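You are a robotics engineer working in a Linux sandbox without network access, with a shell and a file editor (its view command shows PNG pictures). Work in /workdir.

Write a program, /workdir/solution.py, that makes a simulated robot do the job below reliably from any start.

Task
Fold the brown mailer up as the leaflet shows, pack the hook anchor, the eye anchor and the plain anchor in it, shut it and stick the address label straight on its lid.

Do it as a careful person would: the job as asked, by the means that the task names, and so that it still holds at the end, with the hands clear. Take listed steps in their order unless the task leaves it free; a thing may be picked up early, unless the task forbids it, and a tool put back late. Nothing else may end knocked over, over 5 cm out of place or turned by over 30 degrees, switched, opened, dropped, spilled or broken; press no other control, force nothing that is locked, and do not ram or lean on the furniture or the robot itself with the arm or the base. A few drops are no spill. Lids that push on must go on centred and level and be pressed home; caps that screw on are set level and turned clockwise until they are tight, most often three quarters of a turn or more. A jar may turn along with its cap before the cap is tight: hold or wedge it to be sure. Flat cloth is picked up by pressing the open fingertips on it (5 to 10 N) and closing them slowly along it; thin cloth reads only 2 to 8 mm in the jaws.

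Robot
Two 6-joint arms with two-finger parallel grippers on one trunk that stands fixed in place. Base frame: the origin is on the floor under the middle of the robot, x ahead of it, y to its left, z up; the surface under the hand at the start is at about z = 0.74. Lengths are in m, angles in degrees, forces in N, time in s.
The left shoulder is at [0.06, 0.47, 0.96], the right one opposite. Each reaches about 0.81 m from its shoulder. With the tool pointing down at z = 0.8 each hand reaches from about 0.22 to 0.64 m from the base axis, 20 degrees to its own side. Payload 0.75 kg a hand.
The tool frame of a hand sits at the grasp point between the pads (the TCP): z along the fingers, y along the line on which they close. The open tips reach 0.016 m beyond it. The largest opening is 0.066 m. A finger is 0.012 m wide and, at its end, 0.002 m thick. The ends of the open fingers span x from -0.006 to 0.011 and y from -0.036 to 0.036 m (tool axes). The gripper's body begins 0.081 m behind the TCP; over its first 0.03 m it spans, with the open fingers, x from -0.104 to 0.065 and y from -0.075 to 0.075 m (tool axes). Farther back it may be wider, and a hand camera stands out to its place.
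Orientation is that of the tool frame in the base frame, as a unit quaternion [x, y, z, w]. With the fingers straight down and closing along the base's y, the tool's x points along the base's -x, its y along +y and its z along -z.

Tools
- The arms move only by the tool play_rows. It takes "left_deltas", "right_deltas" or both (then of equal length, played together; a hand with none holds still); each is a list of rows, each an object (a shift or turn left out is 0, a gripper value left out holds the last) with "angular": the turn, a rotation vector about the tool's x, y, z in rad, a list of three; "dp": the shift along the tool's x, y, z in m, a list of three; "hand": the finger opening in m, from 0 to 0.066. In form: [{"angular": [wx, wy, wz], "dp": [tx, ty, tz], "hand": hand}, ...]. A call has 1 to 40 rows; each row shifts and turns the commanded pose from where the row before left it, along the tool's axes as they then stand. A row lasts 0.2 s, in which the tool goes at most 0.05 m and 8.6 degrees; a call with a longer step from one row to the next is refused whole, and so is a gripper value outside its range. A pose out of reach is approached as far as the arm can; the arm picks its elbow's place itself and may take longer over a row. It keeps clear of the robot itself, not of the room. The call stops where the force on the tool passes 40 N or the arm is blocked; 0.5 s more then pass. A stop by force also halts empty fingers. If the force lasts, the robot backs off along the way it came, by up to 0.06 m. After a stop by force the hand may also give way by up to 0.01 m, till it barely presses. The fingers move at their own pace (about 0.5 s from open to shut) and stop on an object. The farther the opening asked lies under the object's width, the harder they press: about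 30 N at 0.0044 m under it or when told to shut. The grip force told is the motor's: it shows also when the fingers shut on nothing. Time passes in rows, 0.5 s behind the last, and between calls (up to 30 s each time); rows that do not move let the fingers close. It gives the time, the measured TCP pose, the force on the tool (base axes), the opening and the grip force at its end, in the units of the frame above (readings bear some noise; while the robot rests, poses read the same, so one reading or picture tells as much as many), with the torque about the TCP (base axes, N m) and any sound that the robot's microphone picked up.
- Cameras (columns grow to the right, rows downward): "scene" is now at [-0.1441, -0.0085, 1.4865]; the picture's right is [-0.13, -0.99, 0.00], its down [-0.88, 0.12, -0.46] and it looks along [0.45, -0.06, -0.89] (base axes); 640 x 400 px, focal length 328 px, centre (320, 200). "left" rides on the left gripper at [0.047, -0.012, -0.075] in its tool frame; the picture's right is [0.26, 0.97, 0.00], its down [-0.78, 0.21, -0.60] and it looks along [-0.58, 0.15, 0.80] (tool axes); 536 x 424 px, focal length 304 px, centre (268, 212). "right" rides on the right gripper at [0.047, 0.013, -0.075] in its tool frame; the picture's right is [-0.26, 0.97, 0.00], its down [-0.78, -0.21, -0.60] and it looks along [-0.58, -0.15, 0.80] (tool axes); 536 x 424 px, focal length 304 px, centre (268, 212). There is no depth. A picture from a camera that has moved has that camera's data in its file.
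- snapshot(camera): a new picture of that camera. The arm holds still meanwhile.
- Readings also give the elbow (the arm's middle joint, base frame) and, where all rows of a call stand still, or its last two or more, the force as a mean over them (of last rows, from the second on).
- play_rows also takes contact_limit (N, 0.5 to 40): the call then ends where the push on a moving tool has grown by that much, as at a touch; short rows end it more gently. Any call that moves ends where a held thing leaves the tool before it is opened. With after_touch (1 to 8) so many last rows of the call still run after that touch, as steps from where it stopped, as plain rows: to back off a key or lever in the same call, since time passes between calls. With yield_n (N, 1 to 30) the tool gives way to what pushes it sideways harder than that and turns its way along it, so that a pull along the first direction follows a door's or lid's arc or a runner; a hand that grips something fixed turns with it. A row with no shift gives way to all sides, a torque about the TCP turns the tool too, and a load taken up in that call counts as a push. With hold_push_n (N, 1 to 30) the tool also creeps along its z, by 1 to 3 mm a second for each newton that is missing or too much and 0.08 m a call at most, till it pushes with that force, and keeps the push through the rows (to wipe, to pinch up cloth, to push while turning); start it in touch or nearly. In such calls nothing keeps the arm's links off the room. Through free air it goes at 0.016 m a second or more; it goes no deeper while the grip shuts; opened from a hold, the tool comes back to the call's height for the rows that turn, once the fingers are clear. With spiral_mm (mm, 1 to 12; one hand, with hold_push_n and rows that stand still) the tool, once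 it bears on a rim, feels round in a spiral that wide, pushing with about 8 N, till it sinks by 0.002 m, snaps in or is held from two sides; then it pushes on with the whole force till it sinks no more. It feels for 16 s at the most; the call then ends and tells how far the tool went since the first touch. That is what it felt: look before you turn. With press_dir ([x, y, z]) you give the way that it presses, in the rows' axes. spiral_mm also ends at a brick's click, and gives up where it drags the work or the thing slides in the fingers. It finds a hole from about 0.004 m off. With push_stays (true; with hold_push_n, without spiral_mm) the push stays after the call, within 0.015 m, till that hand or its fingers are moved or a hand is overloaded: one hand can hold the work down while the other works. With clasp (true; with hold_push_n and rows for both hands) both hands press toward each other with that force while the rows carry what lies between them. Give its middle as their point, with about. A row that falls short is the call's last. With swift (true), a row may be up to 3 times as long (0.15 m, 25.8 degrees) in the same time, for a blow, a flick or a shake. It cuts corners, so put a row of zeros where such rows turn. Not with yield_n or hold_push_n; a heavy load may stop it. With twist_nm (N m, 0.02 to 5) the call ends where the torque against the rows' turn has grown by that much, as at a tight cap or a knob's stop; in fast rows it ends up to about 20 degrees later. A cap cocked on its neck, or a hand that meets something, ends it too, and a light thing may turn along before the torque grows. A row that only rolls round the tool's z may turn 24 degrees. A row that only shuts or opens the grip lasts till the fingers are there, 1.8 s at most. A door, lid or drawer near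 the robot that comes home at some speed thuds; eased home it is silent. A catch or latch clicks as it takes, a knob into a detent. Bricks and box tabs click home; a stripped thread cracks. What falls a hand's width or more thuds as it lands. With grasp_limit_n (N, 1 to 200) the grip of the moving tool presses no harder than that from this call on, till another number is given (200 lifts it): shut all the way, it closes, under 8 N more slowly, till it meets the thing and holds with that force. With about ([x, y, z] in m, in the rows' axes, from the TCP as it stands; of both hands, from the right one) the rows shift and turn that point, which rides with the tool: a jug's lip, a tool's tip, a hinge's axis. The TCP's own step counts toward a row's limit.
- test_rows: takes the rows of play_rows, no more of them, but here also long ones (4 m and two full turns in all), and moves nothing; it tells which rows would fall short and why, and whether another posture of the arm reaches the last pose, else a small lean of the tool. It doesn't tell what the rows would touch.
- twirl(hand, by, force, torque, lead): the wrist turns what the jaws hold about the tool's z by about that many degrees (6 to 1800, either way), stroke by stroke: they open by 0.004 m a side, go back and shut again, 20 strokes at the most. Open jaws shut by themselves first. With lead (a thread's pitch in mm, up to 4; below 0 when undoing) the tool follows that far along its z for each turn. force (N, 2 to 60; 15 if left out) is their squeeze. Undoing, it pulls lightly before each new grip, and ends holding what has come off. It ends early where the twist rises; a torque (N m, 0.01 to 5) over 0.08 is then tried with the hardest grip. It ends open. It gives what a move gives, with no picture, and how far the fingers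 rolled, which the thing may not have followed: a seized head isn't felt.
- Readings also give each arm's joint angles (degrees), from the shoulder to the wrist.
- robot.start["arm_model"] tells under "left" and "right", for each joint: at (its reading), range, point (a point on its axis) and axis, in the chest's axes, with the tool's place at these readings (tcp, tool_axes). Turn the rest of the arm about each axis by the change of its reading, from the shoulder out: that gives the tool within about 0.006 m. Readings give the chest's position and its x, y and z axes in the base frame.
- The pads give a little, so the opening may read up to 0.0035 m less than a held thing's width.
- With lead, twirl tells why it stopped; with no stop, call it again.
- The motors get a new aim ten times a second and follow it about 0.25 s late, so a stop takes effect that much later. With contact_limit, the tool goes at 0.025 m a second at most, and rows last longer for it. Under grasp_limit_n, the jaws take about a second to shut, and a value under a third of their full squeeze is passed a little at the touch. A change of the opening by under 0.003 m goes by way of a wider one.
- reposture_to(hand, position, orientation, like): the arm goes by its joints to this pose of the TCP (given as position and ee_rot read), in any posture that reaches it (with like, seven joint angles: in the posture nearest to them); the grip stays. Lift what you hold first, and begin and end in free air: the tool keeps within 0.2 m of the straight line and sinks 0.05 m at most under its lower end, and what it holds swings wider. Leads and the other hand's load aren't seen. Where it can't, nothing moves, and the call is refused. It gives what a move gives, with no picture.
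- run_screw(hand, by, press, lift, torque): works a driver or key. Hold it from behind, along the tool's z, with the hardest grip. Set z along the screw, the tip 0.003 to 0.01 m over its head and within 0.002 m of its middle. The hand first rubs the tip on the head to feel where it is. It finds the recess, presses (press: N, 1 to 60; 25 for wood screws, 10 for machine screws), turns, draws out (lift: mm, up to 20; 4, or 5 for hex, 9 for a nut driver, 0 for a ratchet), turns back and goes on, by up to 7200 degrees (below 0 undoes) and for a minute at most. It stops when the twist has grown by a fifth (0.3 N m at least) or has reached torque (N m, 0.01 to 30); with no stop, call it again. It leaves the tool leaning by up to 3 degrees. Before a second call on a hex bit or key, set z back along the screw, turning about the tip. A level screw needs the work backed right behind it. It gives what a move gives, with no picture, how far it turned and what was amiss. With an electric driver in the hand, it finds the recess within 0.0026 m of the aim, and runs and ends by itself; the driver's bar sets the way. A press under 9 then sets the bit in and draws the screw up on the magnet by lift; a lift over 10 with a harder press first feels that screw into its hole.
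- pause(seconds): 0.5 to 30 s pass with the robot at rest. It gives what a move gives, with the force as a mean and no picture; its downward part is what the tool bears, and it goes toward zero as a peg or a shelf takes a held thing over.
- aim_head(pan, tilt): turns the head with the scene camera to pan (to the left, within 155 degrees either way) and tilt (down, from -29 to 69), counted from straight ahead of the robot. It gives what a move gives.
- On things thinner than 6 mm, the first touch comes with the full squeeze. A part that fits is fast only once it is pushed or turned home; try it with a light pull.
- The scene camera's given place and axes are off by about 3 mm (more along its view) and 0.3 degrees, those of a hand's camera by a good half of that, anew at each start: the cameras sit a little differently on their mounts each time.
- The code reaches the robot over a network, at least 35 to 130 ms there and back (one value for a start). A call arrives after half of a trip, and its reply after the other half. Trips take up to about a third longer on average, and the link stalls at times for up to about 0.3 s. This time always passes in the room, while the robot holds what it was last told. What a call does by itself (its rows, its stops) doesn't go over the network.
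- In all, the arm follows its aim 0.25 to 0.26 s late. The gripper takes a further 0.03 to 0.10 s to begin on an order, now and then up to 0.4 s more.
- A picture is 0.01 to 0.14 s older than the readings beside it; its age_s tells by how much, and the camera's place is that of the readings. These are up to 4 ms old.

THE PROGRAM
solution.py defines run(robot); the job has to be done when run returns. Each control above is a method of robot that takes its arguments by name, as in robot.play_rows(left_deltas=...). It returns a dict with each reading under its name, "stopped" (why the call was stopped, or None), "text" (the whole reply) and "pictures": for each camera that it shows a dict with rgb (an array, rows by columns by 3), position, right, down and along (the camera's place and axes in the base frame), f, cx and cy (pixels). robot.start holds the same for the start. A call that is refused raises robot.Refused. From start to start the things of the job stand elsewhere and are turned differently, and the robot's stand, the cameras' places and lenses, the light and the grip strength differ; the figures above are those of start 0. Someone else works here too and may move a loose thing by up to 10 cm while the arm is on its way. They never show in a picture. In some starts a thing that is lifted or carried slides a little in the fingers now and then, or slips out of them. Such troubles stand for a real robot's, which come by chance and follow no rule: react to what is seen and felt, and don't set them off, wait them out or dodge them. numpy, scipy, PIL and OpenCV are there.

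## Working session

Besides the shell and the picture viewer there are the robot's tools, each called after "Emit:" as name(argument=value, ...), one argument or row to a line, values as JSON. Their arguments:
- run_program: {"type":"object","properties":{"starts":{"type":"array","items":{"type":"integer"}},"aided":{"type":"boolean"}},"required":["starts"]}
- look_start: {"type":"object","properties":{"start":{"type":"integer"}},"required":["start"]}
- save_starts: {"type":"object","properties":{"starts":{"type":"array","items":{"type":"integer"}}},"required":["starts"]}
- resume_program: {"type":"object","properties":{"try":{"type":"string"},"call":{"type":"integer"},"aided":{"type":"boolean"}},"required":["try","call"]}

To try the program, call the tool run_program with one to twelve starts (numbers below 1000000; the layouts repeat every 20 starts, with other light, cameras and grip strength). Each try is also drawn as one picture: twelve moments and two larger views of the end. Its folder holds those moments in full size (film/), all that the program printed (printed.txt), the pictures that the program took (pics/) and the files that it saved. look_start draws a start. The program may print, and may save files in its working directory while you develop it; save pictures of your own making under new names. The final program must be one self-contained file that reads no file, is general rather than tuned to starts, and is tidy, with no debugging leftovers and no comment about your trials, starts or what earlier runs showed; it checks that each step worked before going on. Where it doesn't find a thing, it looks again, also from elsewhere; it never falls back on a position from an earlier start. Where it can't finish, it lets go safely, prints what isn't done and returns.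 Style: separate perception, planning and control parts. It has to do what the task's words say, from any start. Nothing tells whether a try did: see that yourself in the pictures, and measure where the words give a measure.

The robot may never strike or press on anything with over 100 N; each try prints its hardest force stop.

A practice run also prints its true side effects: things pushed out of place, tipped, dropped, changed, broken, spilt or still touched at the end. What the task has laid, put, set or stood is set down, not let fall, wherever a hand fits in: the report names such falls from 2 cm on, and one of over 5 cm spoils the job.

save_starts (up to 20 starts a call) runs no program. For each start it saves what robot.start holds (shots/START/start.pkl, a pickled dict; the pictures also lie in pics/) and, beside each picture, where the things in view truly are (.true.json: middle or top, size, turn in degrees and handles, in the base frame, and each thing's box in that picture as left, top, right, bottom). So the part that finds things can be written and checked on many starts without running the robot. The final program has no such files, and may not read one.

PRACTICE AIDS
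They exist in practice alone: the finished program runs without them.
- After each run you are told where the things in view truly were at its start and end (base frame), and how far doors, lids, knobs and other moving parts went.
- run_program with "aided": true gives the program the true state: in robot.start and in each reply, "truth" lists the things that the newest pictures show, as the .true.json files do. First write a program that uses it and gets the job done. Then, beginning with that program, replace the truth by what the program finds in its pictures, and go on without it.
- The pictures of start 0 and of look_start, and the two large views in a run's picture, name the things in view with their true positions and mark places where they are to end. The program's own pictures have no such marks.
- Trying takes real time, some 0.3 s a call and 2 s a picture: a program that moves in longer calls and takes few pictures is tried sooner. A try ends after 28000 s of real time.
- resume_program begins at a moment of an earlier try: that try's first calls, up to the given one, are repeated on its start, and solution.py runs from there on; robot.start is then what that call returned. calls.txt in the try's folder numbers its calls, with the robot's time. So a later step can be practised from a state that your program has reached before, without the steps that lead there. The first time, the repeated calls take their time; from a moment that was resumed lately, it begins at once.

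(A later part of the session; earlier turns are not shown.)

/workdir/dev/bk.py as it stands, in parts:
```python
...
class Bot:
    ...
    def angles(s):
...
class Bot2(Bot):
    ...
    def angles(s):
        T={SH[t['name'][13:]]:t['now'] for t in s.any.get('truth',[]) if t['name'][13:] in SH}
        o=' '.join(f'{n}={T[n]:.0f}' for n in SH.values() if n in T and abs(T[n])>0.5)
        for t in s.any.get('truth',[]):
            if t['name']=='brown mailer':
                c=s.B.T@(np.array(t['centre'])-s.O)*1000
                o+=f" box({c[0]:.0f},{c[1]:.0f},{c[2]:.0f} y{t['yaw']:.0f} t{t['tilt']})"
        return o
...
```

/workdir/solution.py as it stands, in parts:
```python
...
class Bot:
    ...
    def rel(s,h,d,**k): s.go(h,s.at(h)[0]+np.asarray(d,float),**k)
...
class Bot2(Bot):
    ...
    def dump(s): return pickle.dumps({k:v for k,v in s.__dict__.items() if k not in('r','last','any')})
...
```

View /workdir/v/a.png

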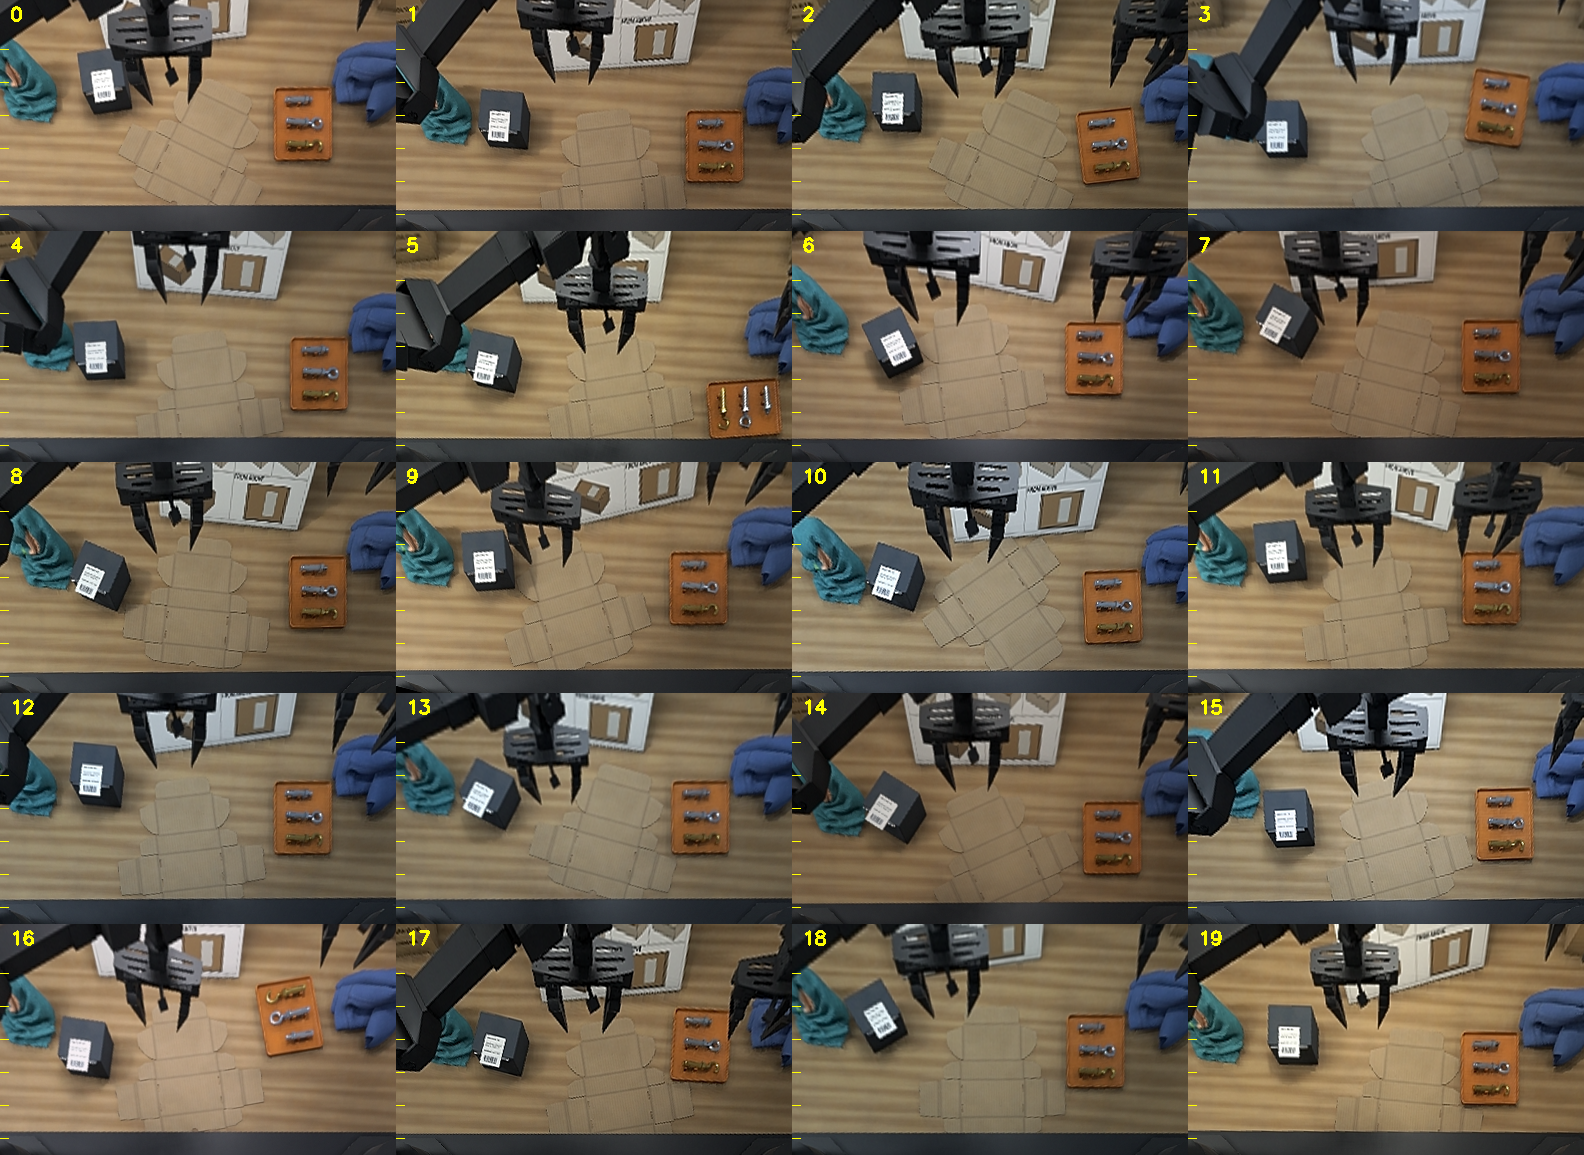

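```bash
cd /workdir; cat runs/014_start18/calls.txt | tail -4; mkdir -p src; cat > src/a_geom.py <<'E'
"""Folds a roll-end mailer, packs three anchors in it, shuts it and labels it.

Lengths are in mm and angles in degrees. The mailer's frame has its origin on the table
under the middle of the base, u (x) toward the lid, v (y) to the left and z up.
"""
from collections import namedtuple

import cv2
import numpy as np
from scipy import ndimage
from scipy.optimize import least_squares, minimize
from scipy.spatial.transform import Rotation

# ======================================================================================
# Geometry
# ======================================================================================

U, V, Z = np.eye(3)
LEFT, RIGHT = 1, -1
HAND = {LEFT: 'left', RIGHT: 'right'}
TABLE = 740.0


def vec(*values):
    return np.array(values, float)


def unit(v):
    return np.asarray(v, float) / np.linalg.norm(v)


def sin(angle):
    return np.sin(np.radians(angle))


def cos(angle):
    return np.cos(np.radians(angle))


def atan2(y, x):
    return np.degrees(np.arctan2(y, x))


def wrap(angle):
    return (angle + 180) % 360 - 180


def steps(start, end, most):
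    """Evenly spaced values after start, up to and with end, at most `most` apart."""
    return np.linspace(start, end, max(1, int(np.ceil(abs(end - start) / most))) + 1)[1:]


def turn(axis, angle):
    """Rotation matrix about a unit axis."""
    cross = np.array([[0, -axis[2], axis[1]], [axis[2], 0, -axis[0]], [-axis[1], axis[0], 0]])
    return np.eye(3) + sin(angle) * cross + (1 - cos(angle)) * cross @ cross


def rotvec(matrix):
    return Rotation.from_matrix(matrix).as_rotvec()


def from_rotvec(vector):
    return Rotation.from_rotvec(vector).as_matrix()


class Pose(namedtuple('Pose', 'p R')):
    """A place and an orientation; also the map from that frame to its parent's."""

    def __matmul__(self, other):
        return Pose(self.p + self.R @ other.p, self.R @ other.R)

    def __call__(self, points):
        return np.asarray(points, float) @ self.R.T + self.p

    @property
    def inv(self):
        return Pose(-self.R.T @ self.p, self.R.T)

    @property
    def yaw(self):
        return atan2(self.R[1, 0], self.R[0, 0])


WORLD = Pose(np.zeros(3), np.eye(3))


def on_table(x, y, yaw):
    return Pose(vec(x, y, TABLE), turn(Z, yaw))


def hinged(point, axis, angle):
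    """The motion that turns by angle about a line."""
    R = turn(axis, angle)
    return Pose(point - R @ point, R)


def tool(back, closing):
    """Hand orientation from the direction fingertip-to-wrist and the line of closing.

    The hand's camera lies on the side back x closing, its bulky housing opposite."""
    z = -unit(back)
    y = unit(closing - z * (closing @ z))
    return np.column_stack([np.cross(y, z), y, z])


def lean(toward, angle):
    """The vertical, leant by angle toward a level direction."""
    return cos(angle) * Z + sin(angle) * np.asarray(toward, float)


# ======================================================================================
# The arms' kinematics
# ======================================================================================

TIP = vec(2.5, 0, 16)                   # the shut fingertips, from the TCP in tool axes
UPPER_ARM, FOREARM, WRIST_TO_TCP = vec(59.55, 0, 300), 300.0, 200.0
JOINT_LOW, JOINT_HIGH = vec(-175, -104, 2, -175, -105, -175), vec(175, 70, 178, 175, 126, 175)


def shoulder(side):
    return vec(60, 470 * side, 960)


def chain(side, q):
    """Fingertip pose, and each joint's place and axis, at joint angles q."""
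    p, R, joints = shoulder(side), np.eye(3), []
    links = (0 * Z, UPPER_ARM, FOREARM * Z, 0 * Z, 0 * Z, WRIST_TO_TCP * Z + TIP)
    for axis, angle, link in zip((-side * Z, V, V, -side * Z, V, -side * Z), q, links):
        joints.append((p, R @ axis))
        R = R @ turn(axis, angle)
        p = p + R @ link
    return Pose(p, R), joints


def forward(side, q):
    return chain(side, q)[0]


def jacobian(side, q):
    """Fingertip shift per radian of each joint."""
    tip, joints = chain(side, q)
    return np.column_stack([np.cross(axis, tip.p - p) for p, axis in joints])


def inverse(side, pose, near):
    """Joint angles for a fingertip pose, in the posture next to `near`; None if too far."""
    wrist = pose(-TIP - WRIST_TO_TCP * Z) - shoulder(side)
    upper, kink = np.linalg.norm(UPPER_ARM), atan2(UPPER_ARM[0], UPPER_ARM[2])
    bend = (wrist @ wrist - upper ** 2 - FOREARM ** 2) / (2 * upper * FOREARM)
    if abs(bend) > 1:
        return None
    bend = np.degrees(np.arccos(bend))
    yaw = atan2(wrist[1], wrist[0])
    lift = (atan2(np.hypot(*wrist[:2]), wrist[2]) - kink
            - atan2(FOREARM * sin(bend), upper + FOREARM * cos(bend)))
    M = (turn(Z, yaw) @ turn(V, lift + bend + kink)).T @ pose.R
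    q = vec(-side * yaw, lift, bend + kink, -side * atan2(M[1, 2], M[0, 2]),
            np.degrees(np.arccos(np.clip(M[2, 2], -1, 1))), -side * atan2(M[2, 1], -M[2, 0]))
    options = [near + wrap(x - near) for x in (q, q + vec(0, 0, 0, 180, -2 * q[4], 180))]
    return min(options, key=lambda x: np.abs(x - near).sum())


# ======================================================================================
# The mailer
# ======================================================================================

CARD = 3.0
WALL_U, EAR_V, SIDE_V, WING_V = 56.5, 95.0, 98.3, 87.0     # creases of the flat blank
TOP_V, INNER_V, INNER_END = 156.5, 163.2, 218.5
LID_U, FLAP_U, FLAP_END = 114.6, 223.7, 275.5
FRONT, BACK = -1, 1

Panel = namedtuple('Panel', 'parent point axis outline')


def build_panels():
    """Every panel's parent, crease and outline (u, v) in the flat blank, parents first."""
    panels = {}

    def add(name, parent, point, outward, outline):
        panels[name] = Panel(parent, vec(*point, CARD / 2), np.cross(outward, Z),
                             np.array(outline, float))

    def mirrored(half):
        return half + [(u, -v) for u, v in reversed(half)]

    add('base', None, (0, 0), U, mirrored([(-WALL_U, SIDE_V), (WALL_U, SIDE_V)]))
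    add('front', 'base', (-WALL_U, 0), -U, mirrored(
        [(-104, 0.1), (-107, 7.5), (-LID_U, 10.5), (-LID_U, EAR_V), (-WALL_U, EAR_V)]))
    add('back', 'base', (WALL_U, 0), U, mirrored([(WALL_U, EAR_V), (LID_U, EAR_V)]))
    add('lid', 'back', (LID_U, 0), U, mirrored([(LID_U, WING_V), (FLAP_U, WING_V)]))
    add('flap', 'lid', (FLAP_U, 0), U, mirrored(
        [(FLAP_U, 82), (253.5, 82), (262, 80.3), (269, 75.5), (273.8, 68.5), (FLAP_END, 60)]))
    ear = [(59, EAR_V), (59, 144), (63, 148), (96.5, 148), (110.5, 123), (112.5, EAR_V)]
    wing = [(118, WING_V), (121, 100), (128, 111), (140, 123), (152, 131), (163, 135.5),
            (200, 135.5), (216, WING_V)]
    for side in (LEFT, RIGHT):
        def strip(v0, half0, v1, half1):
            return [(-half0, side * v0), (-half1, side * v1), (half1, side * v1),
                    (half0, side * v0)]

        for end, wall in ((FRONT, 'front'), (BACK, 'back')):
            add(('ear', end, side), wall, (0, side * EAR_V), side * V,
                [(end * u, side * v) for u, v in ear])
        add(('wing', side), 'lid', (0, side * WING_V), side * V, [(u, side * v) for u, v in wing])
        add(('outer', side), 'base', (0, side * SIDE_V), side * V,
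            strip(SIDE_V, 57.5, TOP_V, 57.5))
        add(('top', side), ('outer', side), (0, side * TOP_V), side * V,
            strip(TOP_V, 57.5, INNER_V, 54))
        add(('inner', side), ('top', side), (0, side * INNER_V), side * V,
            strip(INNER_V, 54, INNER_END, 52))
    return panels


PANELS = build_panels()


def folded(name, angles):
    """The motion that takes a panel from the flat blank to where these angles put it."""
    panel = PANELS[name]
    if panel.parent is None:
        return WORLD
    return folded(panel.parent, angles) @ hinged(panel.point, panel.axis, angles.get(name, 0))
E
cat > src/c_control.py <<'E'


# ======================================================================================
# Control
# ======================================================================================

class Failed(Exception):
    """A step of the job could not be done."""


# A way point of the fingertips' midpoint; what is left out stays as it was. Speed is in
# mm a row, and force is what the tips are to exert there.
Way = namedtuple('Way', 'p R gap speed force', defaults=(None,) * 5)

OPEN = 66.0
JOINT_LAG = vec(0.40, 0.60, 0.58, 0.25, 0.2, 0.4)       # degrees lost to friction
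JOINT_STIFFNESS = vec(48, 265, 240, 10.4, 37, 10.4)     # N m per radian


class Arm:
    """What is known of one arm; makes the rows that bring it to true poses."""

    def __init__(self, side, reading):
        self.side, self.name = side, HAND[side]
        self.offsets = np.zeros(6)      # true joint angles less the read ones
        self.bias = np.zeros(6)         # commanded lead that makes up for sag
        self.update(reading)
        self.gap = self.width
        self.resync()

    def update(self, reading):
        name = self.name
        self.read = Pose(1000 * vec(*reading[name + '_position']),
                         Rotation.from_quat(reading[name + '_ee_rot']).as_matrix())
        self.width = 1000 * reading[name + '_width']
        self.felt = vec(*reading[name + '_ft_force'])
        q = np.delete(reading[name + '_joint angles'], 2)
        J = jacobian(self.side, q) * np.pi / 180
        self.q = q + np.linalg.pinv(J) @ (self.read(TIP) - forward(self.side, q).p)

    def resync(self):
        """After a stop, the robot's command is the pose that it reads."""
        self.command, self.goal, self.q_goal = self.read, self.pose, self.q
        self.slack, self.force = np.zeros(6), np.zeros(3)

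    @property
    def pose(self):
        return forward(self.side, self.q + self.offsets)

    def row_to(self, goal, gap, force):
        q = inverse(self.side, goal, self.q_goal)
        if q is None or (q < JOINT_LOW).any() or (q > JOINT_HIGH).any():
            raise Failed(f'a pose is out of the {self.name} arm\'s reach')
        q = q - self.offsets
        self.slack = np.clip(self.slack + (q - self.q_goal) / 0.08, -1, 1)
        if force.any() and np.allclose(q, self.q_goal):
            self.slack *= 0.3
        push = np.degrees(jacobian(self.side, q).T @ force / 1000 / JOINT_STIFFNESS)
        command = (forward(self.side, q + JOINT_LAG * self.slack + self.bias + push)
                   @ Pose(-TIP, np.eye(3)))
        step = self.command.inv @ command
        self.command, self.goal, self.q_goal = command, goal, q
        self.gap, self.force = gap, force
        return {'dp': (step.p / 1000).tolist(), 'angular': rotvec(step.R).tolist(),
                'hand': gap / 1000}

    def learn(self):
        if not self.force.any():
            self.bias = self.bias + 0.7 * (self.q_goal - self.q)


class Arms:
    """Moves the hands along way points given in a frame of choice."""

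    SPEED, TURN_RATE, FORCE_RATE, MOST_ROWS = 35.0, 6.5, 6.0, 40

    def __init__(self, robot):
        self.robot = robot
        self.arm = {side: Arm(side, robot.start) for side in HAND}
        self.frame = WORLD
        self.clicks = 0

    def at(self, side):
        """Where the fingertips are, by the readings."""
        return self.frame.inv @ self.arm[side].pose

    def goal(self, side):
        return self.frame.inv @ self.arm[side].goal

    def take(self, reply):
        for arm in self.arm.values():
            arm.update(reply)
        self.clicks += reply['text'].count('click')
        return reply

    def wait(self, seconds):
        self.take(self.robot.pause(seconds=seconds))

    def rows(self, side, way):
        """How many rows a way point takes, and the function that makes the i-th of n."""
        arm, frame = self.arm[side], self.frame
        start, gap0, force0 = arm.goal, arm.gap, arm.force
        shift = np.zeros(3) if way.p is None else frame(way.p) - start.p
        spin = np.zeros(3) if way.R is None else rotvec(start.R.T @ frame.R @ way.R)
        gap = gap0 if way.gap is None else way.gap
        force = force0 if way.force is None else frame.R @ way.force
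        count = max(1, np.linalg.norm(shift) / (way.speed or self.SPEED),
                    np.degrees(np.linalg.norm(spin)) / self.TURN_RATE,
                    np.linalg.norm(force - force0) / self.FORCE_RATE)

        def row(share):
            goal = Pose(start.p + share * shift, start.R @ from_rotvec(share * spin))
            return arm.row_to(goal, gap0 + share * (gap - gap0),
                              force0 + share * (force - force0))

        return int(np.ceil(count - 1e-6)), row

    def play(self, paths, learn=False, **options):
        """Plays way points for one or both hands together. Tells whether all were played."""
        rows = {side: [] for side in paths}
        for i in range(max(map(len, paths.values()))):
            legs = {side: self.rows(side, path[i] if i < len(path) else Way())
                    for side, path in paths.items()}
            count = max(n for n, _ in legs.values())
            for side, (_, row) in legs.items():
                rows[side] += [row((k + 1) / count) for k in range(count)]
        for i in range(0, len(rows[next(iter(rows))]), self.MOST_ROWS):
            deltas = {HAND[side] + '_deltas': rows[side][i:i + self.MOST_ROWS] for side in rows}
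            reply = self.take(self.robot.play_rows(**deltas, **options))
            if reply['stopped'] or 'short' in reply['text']:
                for side in paths:
                    self.arm[side].resync()
                return False
        if learn:
            for side in paths:
                self.arm[side].learn()
        return True

    def move(self, side, *ways, **options):
        return self.play({side: ways}, **options)
E
cat > dev/clear.py <<'E'
# offline clearance checker
import sys; sys.path.insert(0,'/workdir/src')
exec(open('/workdir/src/a_geom.py').read()); exec(open('/workdir/src/c_control.py').read())
np.set_printoptions(precision=1,suppress=True,linewidth=200)
def poly_pts(o,step=4):
    lo,hi=o.min(0),o.max(0); g=np.stack(np.meshgrid(np.arange(lo[0],hi[0],step),np.arange(lo[1],hi[1],step)),-1).reshape(-1,2)
    c=o.astype(np.float32); g=g[[cv2.pointPolygonTest(c,(float(a),float(b)),False)>=0 for a,b in g]]
    e=np.vstack([np.linspace(a,b,int(np.linalg.norm(b-a)/2)+2) for a,b in zip(o,np.roll(o,-1,0))])
    P=np.vstack([g,e]); return np.c_[P,np.full(len(P),1.5)]
PTS={n:poly_pts(p.outline) for n,p in PANELS.items()}
BOXES={'rail':((-34.5,25.5),(-75,75),(92,122)),'housing':((-106.5,-30),(-35,35),(100,150)),'cam':((25,60),(-25,25),(80,104)),'body':((-34,30),(-45,45),(122,216))}
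def gdist(P,g,smin=0):
    x,y,s=P[:,0],abs(P[:,1])-g/2,-P[:,2]; D={}
    D['finger']=np.max([smin-s,s-92,(abs(x)-5-.36*s)*.94,abs(x)-30,.096*np.maximum(s-10,0)-y,(y-2-.46*s)*.91,y-30],0)
    for n,b in BOXES.items():
        d=np.stack([np.maximum(r[0]-c,c-r[1]) for r,c in zip(b,(x,P[:,1],s))]); D[n]=np.where(d.max(0)>0,np.linalg.norm(np.maximum(d,0),axis=0),d.max(0))
    return D
def gpts(g):
    P=[]
    for s in np.arange(0,93,6.):
        for sg in (1,-1):
            for a in (1,0,-1):
                w=min(30,5+.36*s); P+=[(a*w,sg*(g/2+.096*max(s-10,0)),-s),(a*w,sg*(g/2+min(30,2+.46*s)),-s)]
    for b in BOXES.values():
        G=np.stack(np.meshgrid(*[np.linspace(r[0],r[1],int((r[1]-r[0])/12)+2) for r in b]),-1).reshape(-1,3)*[1,1,-1]; P+=list(G)
    return np.array(P)
def nm(n): return n if isinstance(n,str) else n[0]+''.join('+' if k>0 else '-' for k in n[1:])
Q0={1:vec(40,20,90,0,60,40),-1:vec(40,20,90,0,60,40)}
def check(side,p,R,g,angles={},box=on_table(320,0,0),other=None,lim=12,smin=6,q0=None,show=True,tag=''):
    T=Pose(np.asarray(p,float),R); out={}
    for n in PANELS:
        D=gdist(T.inv(folded(n,angles)(PTS[n])),g,smin)
        k=min(D,key=lambda k:D[k].min()); out[nm(n)+':'+k]=D[k].min()-1.5
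    G=gpts(g); far=G[:,2]<-30; W=(box@T)(G)
    out['table']=W[far,2].min()-TABLE
    out['plate']=np.maximum(W[:,0]-180,W[:,2]-830).min()
    out['tray']=np.max([W[:,1]+230,W[:,2]-np.where(W[:,1]<-255,775,757),240-W[:,0]],0).min()
    out['feeder']=np.max([190-W[:,1],W[:,2]-817,345-W[:,0]],0).min()
    if other is not None:
        D=gdist(T.inv(Pose(np.asarray(other[0],float),other[1])(gpts(other[2]))),g); out['other']=min(d.min() for d in D.values())-10
    q=inverse(side,box@T,Q0[side] if q0 is None else q0)
    if show: print(tag,np.round(p),'q',None if q is None else np.round(q).astype(int),' '.join(f'{k}={v:.0f}' for k,v in out.items() if v<lim))
    return out,q
E
cat > dev/t1.py <<'E'
exec(open('/workdir/dev/clear.py').read())
side=RIGHT; ear=('ear',BACK,side)
box=on_table(310,20,0)
for psi in (30,45):
  q=None
  for th,ph in ((0,55),(20,45),(40,30),(60,15),(80,0),(100,-15),(120,-25),(140,-35),(160,-40)):
    A={'back':th,ear:ph}; T=folded(ear,A)
    back=cos(psi)*side*V+sin(psi)*U
    R=T.R@tool(back,Z*-side); p=T(vec(84,side*117,1.5))
    o,q=check(side,p,R,3,A,box,tag=f'{psi} {th} {ph} hous{np.round(-R[:,0],1)}',q0=q,lim=20)
print('holder')
for t in (25,35):
    check(LEFT,vec(-20,40,6),tool(lean(V,t),U),66,{'back':80},box,lim=20)
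    check(RIGHT,vec(-20,-40,6),tool(lean(-V,t),-U),66,{'back':80},box,lim=20)
E
python3 dev/t1.py
```

```text
42 134.6 s pause
43 138.0 s play_rows
44 158.7 s pause
45 158.8 s snapshot
30 0 55 hous[ 0.9  0.3 -0.4] [  84. -108.   20.] q [32 54 71 46 74  1] back:finger=18 ear+-:finger=0
30 20 45 hous[ 0.9  0.4 -0. ] [  77. -111.   26.] q [ 33  43  93  56  52 -26] back:finger=18 ear+-:finger=-0
30 40 30 hous[0.8 0.4 0.4] [  70. -114.   28.] q [ 32  39 106  80  45 -71] back:finger=18 ear+-:finger=-0 outer-:finger=20 tray=18
30 60 15 hous[0.5 0.5 0.7] [  65. -116.   28.] q [  31   40  111   95   49 -110] back:finger=18 ear+-:finger=-0 outer-:finger=20 inner-:cam=17 table=19 tray=15
30 80 0 hous[0.2 0.5 0.9] [  61. -117.   29.] q [  30   42  111   96   53 -137] back:finger=18 ear+-:finger=-0 inner-:cam=15 table=12 tray=13
30 100 -15 hous[-0.3  0.5  0.8] [  57. -116.   30.] q [  30   41  110   90   52 -156] back:finger=18 ear+-:finger=-0 outer-:finger=19 inner-:cam=17 table=18 tray=14
30 120 -25 hous[-0.6  0.5  0.6] [  51. -115.   30.] q [  33   37  114   92   44 -176] back:finger=18 ear+-:finger=-0 outer-:finger=18 tray=20
30 140 -35 hous[-0.8  0.4  0.3] [  44. -113.   29.] q [  39   32  118  100   31 -199] back:finger=18 ear+-:finger=-0 outer-:finger=18
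30 160 -40 hous[-0.9  0.4 -0. ] [  35. -112.   24.] q [  47   30  126  143   25 -251] back:finger=18 ear+-:finger=-0 outer-:finger=18 plate=16 tray=19
45 0 55 hous[ 0.7  0.4 -0.6] [  84. -108.   20.] q [31 69 47 46 96  8] back:finger=16 ear+-:finger=-0 wing-:housing=16 table=-4
45 20 45 hous[ 0.8  0.5 -0.2] [  77. -111.   26.] q [ 32  52  75  46  72 -16] back:finger=16 ear+-:finger=-0 wing-:housing=12
45 40 30 hous[0.8 0.6 0.2] [  70. -114.   28.] q [ 32  43  92  56  56 -48] back:finger=16 ear+-:finger=-0 wing-:housing=7
45 60 15 hous[0.5 0.7 0.5] [  65. -116.   28.] q [ 32  39 102  67  48 -82] back:finger=16 ear+-:finger=-0 wing-:housing=4
45 80 0 hous[0.1 0.7 0.7] [  61. -117.   29.] q [  33   37  107   75   43 -114] back:finger=16 ear+-:finger=-0 wing-:housing=3
45 100 -15 hous[-0.3  0.7  0.7] [  57. -116.   30.] q [  36   34  110   77   37 -139] back:finger=16 ear+-:finger=-0 wing-:housing=4 outer-:finger=20
45 120 -25 hous[-0.6  0.6  0.5] [  51. -115.   30.] q [  41   31  117   90   25 -168] back:finger=16 ear+-:finger=-0 wing-:housing=6 outer-:finger=19
45 140 -35 hous[-0.8  0.6  0.1] [  44. -113.   29.] q [  48   28  122  131   14 -222] back:finger=16 ear+-:finger=-0 wing-:housing=9
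45 160 -40 hous[-0.8  0.5 -0.2] [  35. -112.   24.] q [  57   31  128  196   27 -292] back:finger=16 ear+-:finger=-0 wing-:housing=10 outer-:finger=16 plate=-7
holder
 [-20.  40.   6.] q [ 54  33 110  41  22 -72] base:finger=4 front:finger=5 back:finger=19 lid:rail=15 ear++:finger=19 wing+:rail=14
 [-20. -40.   6.] q [ 57  37 101  33  24 -61] base:finger=4 front:finger=5 back:finger=19 lid:rail=15 ear+-:finger=19 wing-:rail=14
 [-20.  40.   6.] q [ 51  33 116 -97 -21  64] base:finger=3 front:finger=3 back:finger=18 lid:rail=14 ear++:rail=14 wing+:rail=12
 [-20. -40.   6.] q [  55   36  108 -107  -20   78] base:finger=3 front:finger=3 back:finger=18 lid:rail=14 ear+-:rail=14 wing-:rail=12
```

```bash
cd /workdir; cat > src/z_dev.py <<'E'


# ---------------------------------------------------------------- development harness
import pickle, glob
from PIL import Image
np.set_printoptions(precision=1,suppress=True,linewidth=200)
SH={'front wall':'F','back wall':'B','lid':'Lid','tuck flap':'T','left front ear':'lfe','right front ear':'rfe','left back ear':'lbe','right back ear':'rbe','left outer wall':'Lo','right outer wall':'Ro','left wall top':'Lt','right wall top':'Rt','left inner wall':'Li','right inner wall':'Ri','left lid wing':'lw','right lid wing':'rw'}
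DQ18={LEFT:vec(-0.06,-0.24,0.36,1.01,-0.74,3.28),RIGHT:vec(0.38,0.39,-0.31,-1.88,0.39,1.56)}
class Spy:
    def __init__(s,robot,n=0):
        s.r=robot; s.start=robot.start; s.n=n; s.Refused=robot.Refused; s.T={}; s.seen=set(); s.note(robot.start); s.last=robot.start
    def note(s,r):
        if 'truth' in r:
            s.seen={t['name'] for t in r['truth']}
            for t in r['truth']: s.T[t['name']]=t
    def __getattr__(s,k):
        f=getattr(s.r,k)
        def g(**a):
            r=f(**a); s.n+=1; s.note(r); s.last=r
            x=[l for l in r['text'].split('\n') if any(w in l for w in('short','sound','click','thud','heard'))]
            if r['stopped'] or x: print('  !!',s.n,(r['stopped'] or '')[:110],[l[:150] for l in x])
            return r
        return g
    def ang(s,n):
        for k,v in SH.items():
            if v==n: return s.T['brown mailer '+k]['now']
    def box(s):
        t=s.T['brown mailer']; ti=s.T.get('brown mailer front wall')
        yaw=t['yaw']+90
        return on_table(1000*t['centre'][0],1000*t['centre'][1],yaw)
def log(A,tag='',sides=()):
    s=A.robot; o=f'{s.n} {tag}'
    for side in sides:
        p=A.at(side).p; e=p-A.goal(side).p; F=A.frame.R.T@A.arm[side].felt
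        o+=f" {HAND[side][0]}({p[0]:.0f},{p[1]:.0f},{p[2]:.0f}) e({e[0]:.0f},{e[1]:.0f},{e[2]:.0f}) F({F[0]:.0f},{F[1]:.0f},{F[2]:.0f}) w{A.arm[side].width:.1f}"
    o+=' | '+' '.join(f"{v}={s.T['brown mailer '+k]['now']:.0f}" for k,v in SH.items() if 'brown mailer '+k in s.seen and abs(s.T['brown mailer '+k]['now'])>1.5)
    if 'brown mailer' in s.seen:
        t=s.T['brown mailer']; c=A.frame.inv(1000*vec(*t['centre'])); o+=f" box({c[0]:.0f},{c[1]:.0f},{c[2]:.0f} y{wrap(t['yaw']+90-A.frame.yaw):.0f} t{t['tilt']})"
    print(o)
def snap(A,cam,name=None):
    r=A.robot.snapshot(camera=cam); c=r['pictures'][cam]
    if name:
        Image.fromarray(c['rgb']).save(name+'.png'); pickle.dump(dict(pic=c,truth=r.get('truth'),q={k:a.q for k,a in A.arm.items()},frame=tuple(A.frame)),open(name+'.pkl','wb'))
    return c
def pack(x):
    if isinstance(x,Pose): return ('POSE',x.p,x.R)
    if isinstance(x,dict): return {k:pack(v) for k,v in x.items()}
    return x
def unpack(x):
    if isinstance(x,tuple) and len(x)==3 and isinstance(x[0],str) and x[0]=='POSE': return Pose(x[1],x[2])
    if isinstance(x,dict): return {k:unpack(v) for k,v in x.items()}
    return x
def save(A,tag='',extra=None):
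    n=A.robot.n; pickle.dump(pack(dict(arm={k:a.__dict__ for k,a in A.arm.items()},frame=A.frame,T=A.robot.T,extra=extra)),open(f'st{n}.pkl','wb')); print('## checkpoint',n,tag)
def load(robot,run,n):
    d=unpack(pickle.load(open(glob.glob(f'/workdir/runs/{run}*/st{n}.pkl')[0],'rb')))
    A=Arms.__new__(Arms); A.robot=Spy(robot,n); A.robot.T={**d['T'],**A.robot.T}; A.frame=d['frame']; A.clicks=0; A.arm={}; A.extra=d['extra']
    for k,v in d['arm'].items(): A.arm[k]=Arm.__new__(Arm); A.arm[k].__dict__=v
    return A
def fresh(robot):
    A=Arms(Spy(robot))
    for k,a in A.arm.items(): a.offsets=DQ18[k]; a.resync()
    A.take(A.robot.aim_head(pan=0,tilt=60)); snap(A,'scene'); A.frame=A.robot.box()
    return A
def rebox(A):
    if 'brown mailer' not in A.robot.seen: snap(A,'scene')
    A.frame=A.robot.box()
def go(A,side,*ways,tag='',quiet=False,**k):
    ok=A.move(side,*ways,**k)
    if not quiet: log(A,tag,[side])
    return ok
def hold(A,side,u,v,tilt=20,force=18,gap=OPEN,back=None,closing=None):
    R=tool(lean(side*V,tilt) if back is None else back,side*U if closing is None else closing)
    A.move(side,Way(vec(u,v,90),R,gap,None,0*Z),Way(vec(u,v,20)),learn=True)
    go(A,side,Way(vec(u,v,5),speed=5),Way(force=-force*Z),tag='hold')
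def unhold(A,side,z=90):
    p=A.at(side).p
    A.move(side,Way(force=0*Z),Way(vec(p[0],p[1],z),speed=20))
def pry(A,side,edge,out,radius,angle,tilt=20,closing=1,lg=False):
    """friction-lift with the outer fingertip"""
    back=lean(out,tilt); R=tool(back,closing*out); off=-closing*R[:,1]*OPEN/2
    P=lambda r,z:edge+r*out+z*Z+off
    A.move(side,Way(P(9,80),R,OPEN,None,0*Z),Way(P(9,14)),learn=True)
    A.move(side,Way(P(8,10)),learn=True)
    A.move(side,Way(P(8,2),speed=4),Way(force=-4*Z))
    z=(A.at(side).p-off)[2]; print('touch z',round(z,1))
    go(A,side,Way(P(3,z),speed=2.5,force=-Z-out),Way(P(0,z),speed=2,force=-6*out),tag='edge')
    W=[Way(P(radius*(cos(a)-1),z+radius*sin(a)),speed=3.5,force=-6*(cos(a)*out+sin(a)*Z)) for a in steps(0,angle,6)]
    if lg:
        for i in range(0,len(W),3): go(A,side,*W[i:i+3])
    else: go(A,side,*W,tag='arc')
    a=angle-8; r=radius+14
    go(A,side,Way(P(r*cos(a)-radius,z+r*sin(a)),speed=6,force=0*Z),Way(P(12,r*sin(a)+10),speed=20),tag='free')
E
cat > mk.sh <<'E'
#!/bin/bash
cd /workdir; cat src/a_geom.py src/c_control.py src/z_dev.py - > solution.py
E
chmod +x mk.sh; ./mk.sh <<'E'
def run(robot):
    A=fresh(robot)
    A.play({LEFT:[Way(vec(0,120,150))],RIGHT:[Way(vec(0,-160,150))]},learn=True)
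    snap(A,'scene'); rebox(A)
    hold(A,LEFT,-15,30)
    T=on_table(310,25,0); rel=A.goal(LEFT); A.frame=T
    go(A,LEFT,Way(rel.p,rel.R,speed=6),tag='drag'); rebox(A); print(A.frame.p,A.frame.yaw)
    save(A,'dragged')
    side=RIGHT; ear=('ear',BACK,side)
    pry(A,side,vec(80,-148,0),-V,53,90,tilt=20,closing=-1,lg=True)
    rebox(A); save(A,'ear up')
    psi=35
    def G(th,ph,back=0):
        T=folded(ear,{'back':th,ear:ph}); b=cos(psi)*side*V+sin(psi)*U
        return T(vec(82,side*115,1.5)+back*b),T.R@tool(b,Z*-side)
    A.move(side,Way(*G(0,52,50),36),learn=True)
    go(A,side,Way(*G(0,52,0),speed=8),tag='in')
    go(A,side,Way(gap=0),Way(),Way(),Way(),tag='pinch')
    snap(A,'right','pinch'); snap(A,'scene'); save(A,'pinched')
    for th,ph in ((20,45),(40,30),(60,15),(80,0),(100,-15),(100,-30)):
        go(A,side,Way(*G(th,ph),speed=4),tag=f'{th},{ph}')
    snap(A,'scene','up')
    go(A,side,Way(*G(70,0),speed=4),tag='back')
    go(A,side,Way(gap=30),Way(),Way(*G(65,0,50),speed=10),tag='out')
    snap(A,'scene','end'); save(A,'end')
E
```

```text
(no output)
```

Emit:
run_program(
  starts=[18],
  aided=true,
)

```text
start 18: the program ran to its end; ended at 48 s after 32 calls; force stops 0; side effects: parcel is still touched; picture: runs/015_start18/film.png
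truly, at the start (base frame, m): brown mailer middle [0.323, -0.007, 0.741], turned -89.0 degrees; hook anchor middle [0.396, -0.319, 0.755], turned -90.0 degrees; brown mailer inside top [0.327, -0.006, 0.743], turned -89.0 degrees; eye anchor middle [0.461, -0.319, 0.755], turned -90.0 degrees; plain anchor middle [0.527, -0.3, 0.756], turned -90.0 degrees; address label middle [0.493, 0.302, 0.815], turned -59.0 degrees; brown mailer left outer wall middle [0.321, 0.121, 0.741], turned to -0.0 degrees (shut 90.0, open 0.0); brown mailer left wall top middle [0.321, 0.153, 0.741], turned to 0.0 degrees (shut 90.0, open 0.0); brown mailer left back ear middle [0.406, 0.114, 0.741], turned to 0.0 degrees (shut 90.0, open 0.0); brown mailer left inner wall middle [0.321, 0.185, 0.741], turned to 0.0 degrees (shut 90.0, open 0.0); brown mailer left front ear middle [0.237, 0.112, 0.741], turned to -0.0 degrees (shut 90.0, open 0.0); brown mailer back wall middle [0.408, -0.006, 0.741], turned to -0.0 degrees (shut 90.0, open 0.0); brown mailer front wall middle [0.237, -0.007, 0.741], turned to 0.0 degrees (shut 90.0, open 0.0); brown mailer left lid wing middle [0.492, 0.104, 0.741], turned to 0.0 degrees (shut 90.0, open 0.0); brown mailer lid middle [0.492, -0.005, 0.741], turned to -0.0 degrees (shut 90.0, open 0.0); brown mailer right inner wall middle [0.325, -0.198, 0.741], turned to 0.0 degrees (shut 90.0, open 0.0)
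truly, at the end (base frame, m): brown mailer middle [0.313, 0.02, 0.742], turned -90.0 degrees; hook anchor middle [0.396, -0.319, 0.755], turned -90.0 degrees; brown mailer inside top [0.317, 0.02, 0.743], turned -90.0 degrees; eye anchor middle [0.461, -0.319, 0.755], turned -90.0 degrees; address label middle [0.493, 0.302, 0.815], turned -59.0 degrees; brown mailer right back ear middle [0.396, -0.1, 0.742], turned to -0.0 degrees (shut 90.0, open 0.0); brown mailer front wall middle [0.228, 0.021, 0.742], turned to 0.3 degrees (shut 90.0, open 0.0); brown mailer left outer wall middle [0.314, 0.148, 0.742], turned to 0.4 degrees (shut 90.0, open 0.0); brown mailer right wall top middle [0.312, -0.14, 0.742], turned to -0.0 degrees (shut 90.0, open 0.0); brown mailer left front ear middle [0.229, 0.14, 0.742], turned to 0.0 degrees (shut 90.0, open 0.0); brown mailer right inner wall middle [0.312, -0.172, 0.742], turned to -0.0 degrees (shut 90.0, open 0.0); brown mailer right outer wall middle [0.312, -0.107, 0.742], turned to 0.1 degrees (shut 90.0, open 0.0); brown mailer back wall middle [0.399, 0.02, 0.742], turned to -0.0 degrees (shut 90.0, open 0.0); brown mailer right lid wing middle [0.483, -0.089, 0.742], turned to 0.0 degrees (shut 90.0, open 0.0); brown mailer left wall top middle [0.314, 0.18, 0.742], turned to -0.0 degrees (shut 90.0, open 0.0); brown mailer left back ear middle [0.398, 0.139, 0.742], turned to 0.0 degrees (shut 90.0, open 0.0)
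truly, parts that move: brown mailer left outer wall turns from 90 (shut) to 0 (open) degrees: -0 at the start, -0 to 0.5 on the way, 0.4 at the end; brown mailer left wall top turns from 90 (shut) to 0 (open) degrees: 0 at the start, 0 to 0 on the way, -0 at the end; brown mailer left back ear turns from 90 (shut) to 0 (open) degrees: 0 at the start, 0 to 0 on the way, 0 at the end; brown mailer left inner wall turns from 90 (shut) to 0 (open) degrees: 0 at the start, 0 to 0 on the way, -0 at the end; brown mailer left front ear turns from 90 (shut) to 0 (open) degrees: -0 at the start, -0 to -0 on the way, 0 at the end; brown mailer back wall turns from 90 (shut) to 0 (open) degrees: -0 at the start, -0 to -0 on the way, -0 at the end; brown mailer front wall turns from 90 (shut) to 0 (open) degrees: 0 at the start, 0 to 0.3 on the way, 0.3 at the end; brown mailer left lid wing turns from 90 (shut) to 0 (open) degrees: 0 at the start, 0 to 0 on the way, 0 at the end
6 hold l(-16,30,7) e(-1,0,2) F(0,-3,17) w65.7 |  box(0,0,1 y0 t0)
7 drag l(-15,30,7) e(0,0,2) F(6,-12,12) w65.8 |  box(4,-7,2 y0 t0)
[314.  18. 740.] 0.0
## checkpoint 7 dragged
touch z 2.6
11 edge r(64,-93,20) e(-16,24,6) F(-6,-6,2) w66.0 |  box(-1,0,2 y0 t0)
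12  r(63,-93,32) e(-17,21,2) F(0,-2,-6) w66.0 |  box(-1,1,2 y0 t0)
13  r(64,-91,44) e(-16,16,-1) F(1,-0,-6) w66.0 |  box(-1,1,2 y0 t0)
14  r(67,-86,53) e(-13,10,-3) F(-3,-5,-1) w66.0 |  box(-1,1,2 y0 t0)
15  r(71,-80,56) e(-9,1,-9) F(-7,-9,2) w66.0 |  box(-1,1,2 y0 t0)
16  r(76,-72,57) e(-4,-8,-10) F(-6,-8,2) w66.0 |  box(-1,1,2 y0 t0)
17 free r(78,-129,86) e(-2,0,-1) F(8,7,-3) w66.0 |  box(-1,1,2 y0 t0)
## checkpoint 17 ear up
19 in r(81,-106,18) e(-1,1,0) F(0,0,5) w36.2 |  box(0,0,1 y0 t0)
20 pinch r(81,-106,16) e(-1,1,-1) F(2,0,3) w0.2 |  box(0,0,1 y0 t0)
## checkpoint 22 pinched
23 20,45 r(73,-109,20) e(-2,-0,-4) F(10,5,-7) w0.2 |  box(0,1,1 y0 t0)
24 40,30 r(69,-113,23) e(-1,-0,-3) F(7,5,-7) w0.2 |  box(0,1,2 y0 t0)
25 60,15 r(63,-115,24) e(-2,-0,-2) F(3,2,-3) w0.2 |  box(0,1,2 y0 t0)
26 80,0 r(60,-114,26) e(-1,1,-0) F(0,1,3) w0.2 |  box(0,1,2 y0 t0)
27 100,-15 r(55,-114,25) e(-2,1,-2) F(7,3,-8) w0.2 |  box(0,1,2 y0 t0)
28 100,-30 r(61,-111,29) e(-1,2,0) F(-7,-4,4) w0.2 |  box(0,1,2 y0 t0)
30 back r(63,-115,23) e(-3,-0,-2) F(8,5,-8) w0.2 |  box(0,1,2 y0 t0)
31 out r(80,-155,51) e(0,1,0) F(-2,0,-6) w30.1 |  box(0,1,2 y0 t0)
## checkpoint 32 end
```

```bash
cd /workdir; python3 - <<'E'
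s=open('src/z_dev.py').read()
a=s.index("    A.move(side,Way(P(9,80)"); b=s.index("    W=[Way(P(radius")
s=s[:a]+'''    A.move(side,Way(P(7,80),R,OPEN,None,0*Z),Way(P(7,14)),learn=True)
    A.move(side,Way(P(7,9)),learn=True)
    go(A,side,Way(P(7,2),speed=3),Way(force=-5*Z),tag='touch')
    z=(A.at(side).p-off)[2]; print('touch z',round(z,1))
    go(A,side,Way(P(0,z),speed=2,force=-6*Z-3*out),Way(force=-5*Z-6*out),Way(force=-3*Z-6*out),Way(force=-2*Z-6*out),tag='edge')
'''+s[b:]
open('src/z_dev.py','w').write(s)
E
./mk.sh <<'E'
def run(robot):
    A=load(robot,'015',7)
    side=RIGHT; ear=('ear',BACK,side)
    pry(A,side,vec(80,-148,0),-V,53,90,tilt=20,closing=-1,lg=True)
    rebox(A); save(A,'ear up')
    if A.robot.ang('rbe')<10: return
    psi=35
    def G(th,ph,back=0):
        T=folded(ear,{'back':th,ear:ph}); b=cos(psi)*side*V+sin(psi)*U
        return T(vec(82,side*115,1.5)+back*b),T.R@tool(b,Z*-side)
    A.move(side,Way(*G(0,50,50),40),learn=True)
    go(A,side,Way(*G(0,50,0),speed=8),tag='in')
    go(A,side,Way(gap=0),Way(),Way(),Way(),tag='pinch')
    snap(A,'right','pinch'); snap(A,'scene'); save(A,'pinched')
    for th,ph in ((20,45),(40,30),(60,15),(80,0),(100,-15),(100,-30)):
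        go(A,side,Way(*G(th,ph),speed=4),tag=f'{th},{ph}')
    snap(A,'scene','up')
    go(A,side,Way(*G(70,0),speed=4),tag='back')
    go(A,side,Way(gap=30),Way(),Way(*G(65,0,50),speed=10),tag='out')
    snap(A,'scene','end'); save(A,'end')
E
```

```text
(no output)
```

Emit:
resume_program(
  try="015_start18",
  call=7,
  aided=true,
)

```text
start 18: the program ran to its end; ended at 29 s after 10 calls; force stops 0; side effects: parcel is still touched; picture: runs/016_start18/film.png
truly, at the start (base frame, m): brown mailer middle [0.323, -0.007, 0.741], turned -89.0 degrees; hook anchor middle [0.396, -0.319, 0.755], turned -90.0 degrees; brown mailer inside top [0.327, -0.006, 0.743], turned -89.0 degrees; eye anchor middle [0.461, -0.319, 0.755], turned -90.0 degrees; plain anchor middle [0.527, -0.3, 0.756], turned -90.0 degrees; address label middle [0.493, 0.302, 0.815], turned -59.0 degrees; brown mailer left outer wall middle [0.321, 0.121, 0.741], turned to -0.0 degrees (shut 90.0, open 0.0); brown mailer left wall top middle [0.321, 0.153, 0.741], turned to 0.0 degrees (shut 90.0, open 0.0); brown mailer left back ear middle [0.406, 0.114, 0.741], turned to 0.0 degrees (shut 90.0, open 0.0); brown mailer left inner wall middle [0.321, 0.185, 0.741], turned to 0.0 degrees (shut 90.0, open 0.0); brown mailer left front ear middle [0.237, 0.112, 0.741], turned to -0.0 degrees (shut 90.0, open 0.0); brown mailer back wall middle [0.408, -0.006, 0.741], turned to -0.0 degrees (shut 90.0, open 0.0); brown mailer front wall middle [0.237, -0.007, 0.741], turned to 0.0 degrees (shut 90.0, open 0.0); brown mailer left lid wing middle [0.492, 0.104, 0.741], turned to 0.0 degrees (shut 90.0, open 0.0); brown mailer lid middle [0.492, -0.005, 0.741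], turned to -0.0 degrees (shut 90.0, open 0.0); brown mailer right inner wall middle [0.325, -0.198, 0.741], turned to 0.0 degrees (shut 90.0, open 0.0)
truly, at the end (base frame, m): brown mailer middle [0.316, 0.026, 0.742], turned -87.0 degrees; hook anchor middle [0.396, -0.319, 0.755], turned -90.0 degrees; brown mailer inside top [0.32, 0.026, 0.743], turned -87.0 degrees; eye anchor middle [0.461, -0.319, 0.755], turned -90.0 degrees; plain anchor middle [0.527, -0.3, 0.756], turned -90.0 degrees; address label middle [0.493, 0.302, 0.815], turned -59.0 degrees; brown mailer front wall middle [0.231, 0.022, 0.742], turned to 0.3 degrees (shut 90.0, open 0.0); brown mailer left outer wall middle [0.31, 0.153, 0.742], turned to 0.0 degrees (shut 90.0, open 0.0); brown mailer right back ear middle [0.407, -0.089, 0.742], turned to -0.0 degrees (shut 90.0, open 0.0); brown mailer left front ear middle [0.226, 0.141, 0.742], turned to 0.0 degrees (shut 90.0, open 0.0); brown mailer back wall middle [0.402, 0.031, 0.742], turned to -0.0 degrees (shut 90.0, open 0.0); brown mailer left wall top middle [0.308, 0.186, 0.742], turned to -0.0 degrees (shut 90.0, open 0.0); brown mailer right wall top middle [0.325, -0.134, 0.742], turned to -0.0 degrees (shut 90.0, open 0.0); brown mailer right outer wall middle [0.323, -0.101, 0.742], turned to 0.0 degrees (shut 90.0, open 0.0); brown mailer left back ear middle [0.394, 0.15, 0.742], turned to 0.0 degrees (shut 90.0, open 0.0); brown mailer right inner wall middle [0.326, -0.165, 0.742], turned to -0.0 degrees (shut 90.0, open 0.0)
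truly, parts that move: brown mailer left outer wall turns from 90 (shut) to 0 (open) degrees: -0 at the start, -0 to 0.5 on the way, 0 at the end; brown mailer left wall top turns from 90 (shut) to 0 (open) degrees: 0 at the start, 0 to 0 on the way, -0 at the end; brown mailer left back ear turns from 90 (shut) to 0 (open) degrees: 0 at the start, 0 to 0 on the way, 0 at the end; brown mailer left inner wall turns from 90 (shut) to 0 (open) degrees: 0 at the start, 0 to 0 on the way, -0 at the end; brown mailer left front ear turns from 90 (shut) to 0 (open) degrees: -0 at the start, -0 to -0 on the way, 0 at the end; brown mailer back wall turns from 90 (shut) to 0 (open) degrees: -0 at the start, -0 to -0 on the way, -0 at the end; brown mailer front wall turns from 90 (shut) to 0 (open) degrees: 0 at the start, 0 to 0.3 on the way, 0.3 at the end; brown mailer left lid wing turns from 90 (shut) to 0 (open) degrees: 0 at the start, 0 to 0 on the way, 0 at the end
10 touch r(80,-129,11) e(0,-5,-2) F(-4,-3,3) w66.0 |  box(-1,0,2 y-1 t0)
touch z 0.0
11 edge r(81,-110,13) e(1,7,2) F(3,-6,1) w66.0 |  box(0,5,2 y1 t0)
12  r(65,-89,32) e(-15,26,5) F(2,2,-5) w66.0 |  box(2,8,2 y3 t0)
13  r(66,-89,43) e(-14,18,1) F(1,-1,-6) w66.0 |  box(2,8,2 y3 t0)
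14  r(69,-83,54) e(-11,12,-0) F(-3,-5,-2) w66.0 |  box(2,8,2 y3 t0)
15  r(73,-77,56) e(-7,3,-6) F(-7,-8,2) w66.0 |  box(2,8,2 y3 t0)
16  r(78,-70,56) e(-2,-7,-8) F(-8,-9,2) w66.0 |  box(2,8,2 y3 t0)
17 free r(80,-127,89) e(-0,2,1) F(8,8,-2) w66.0 |  box(2,8,2 y3 t0)
## checkpoint 17 ear up
```

```bash
cd /workdir; ./mk.sh <<'E'
def run(robot):
    A=load(robot,'015',7)
    def S(side,n):
        snap(A,HAND[side],n); log(A,n,[side]); a=A.arm[side]
        qc=inverse(side,a.command@Pose(TIP,np.eye(3)),a.q); pickle.dump(dict(qc=qc,q=a.q,felt=a.felt),open(n+'_q.pkl','wb'))
    S(LEFT,'l0')
    side=RIGHT; out=-V; R=tool(lean(out,20),V); off=R[:,1]*33; P=lambda r,z:vec(80,-148,0)+r*out+z*Z+off
    A.move(side,Way(P(12,80),R,OPEN,None,0*Z),learn=True); S(side,'r0')
    A.move(side,Way(P(12,14)),learn=True); S(side,'r1')
    A.move(side,Way(P(12,9)),learn=True); S(side,'r2')
    A.move(side,Way(P(12,1),speed=3),Way(force=-5*Z)); S(side,'r3')
    for i,F in enumerate([(0,0,-15),(0,6,-15),(0,-6,-15),(6,0,-15),(-6,0,-15),(0,0,-15)]):
        A.move(side,Way(force=vec(*F))); S(side,f'r{4+i}')
    unhold(A,side); S(side,'r10')
    for i,F in enumerate([(0,0,-20),(0,5,-20),(0,10,-20),(0,-5,-20),(0,-10,-20),(5,0,-20),(10,0,-20),(-5,0,-20),(-10,0,-20),(0,0,-20)]):
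        A.move(LEFT,Way(force=vec(*F))); S(LEFT,f'l{1+i}')
    unhold(A,LEFT,20); S(LEFT,'l11')
    unhold(A,LEFT,90); S(LEFT,'l12')
E
```

```text
(no output)
```

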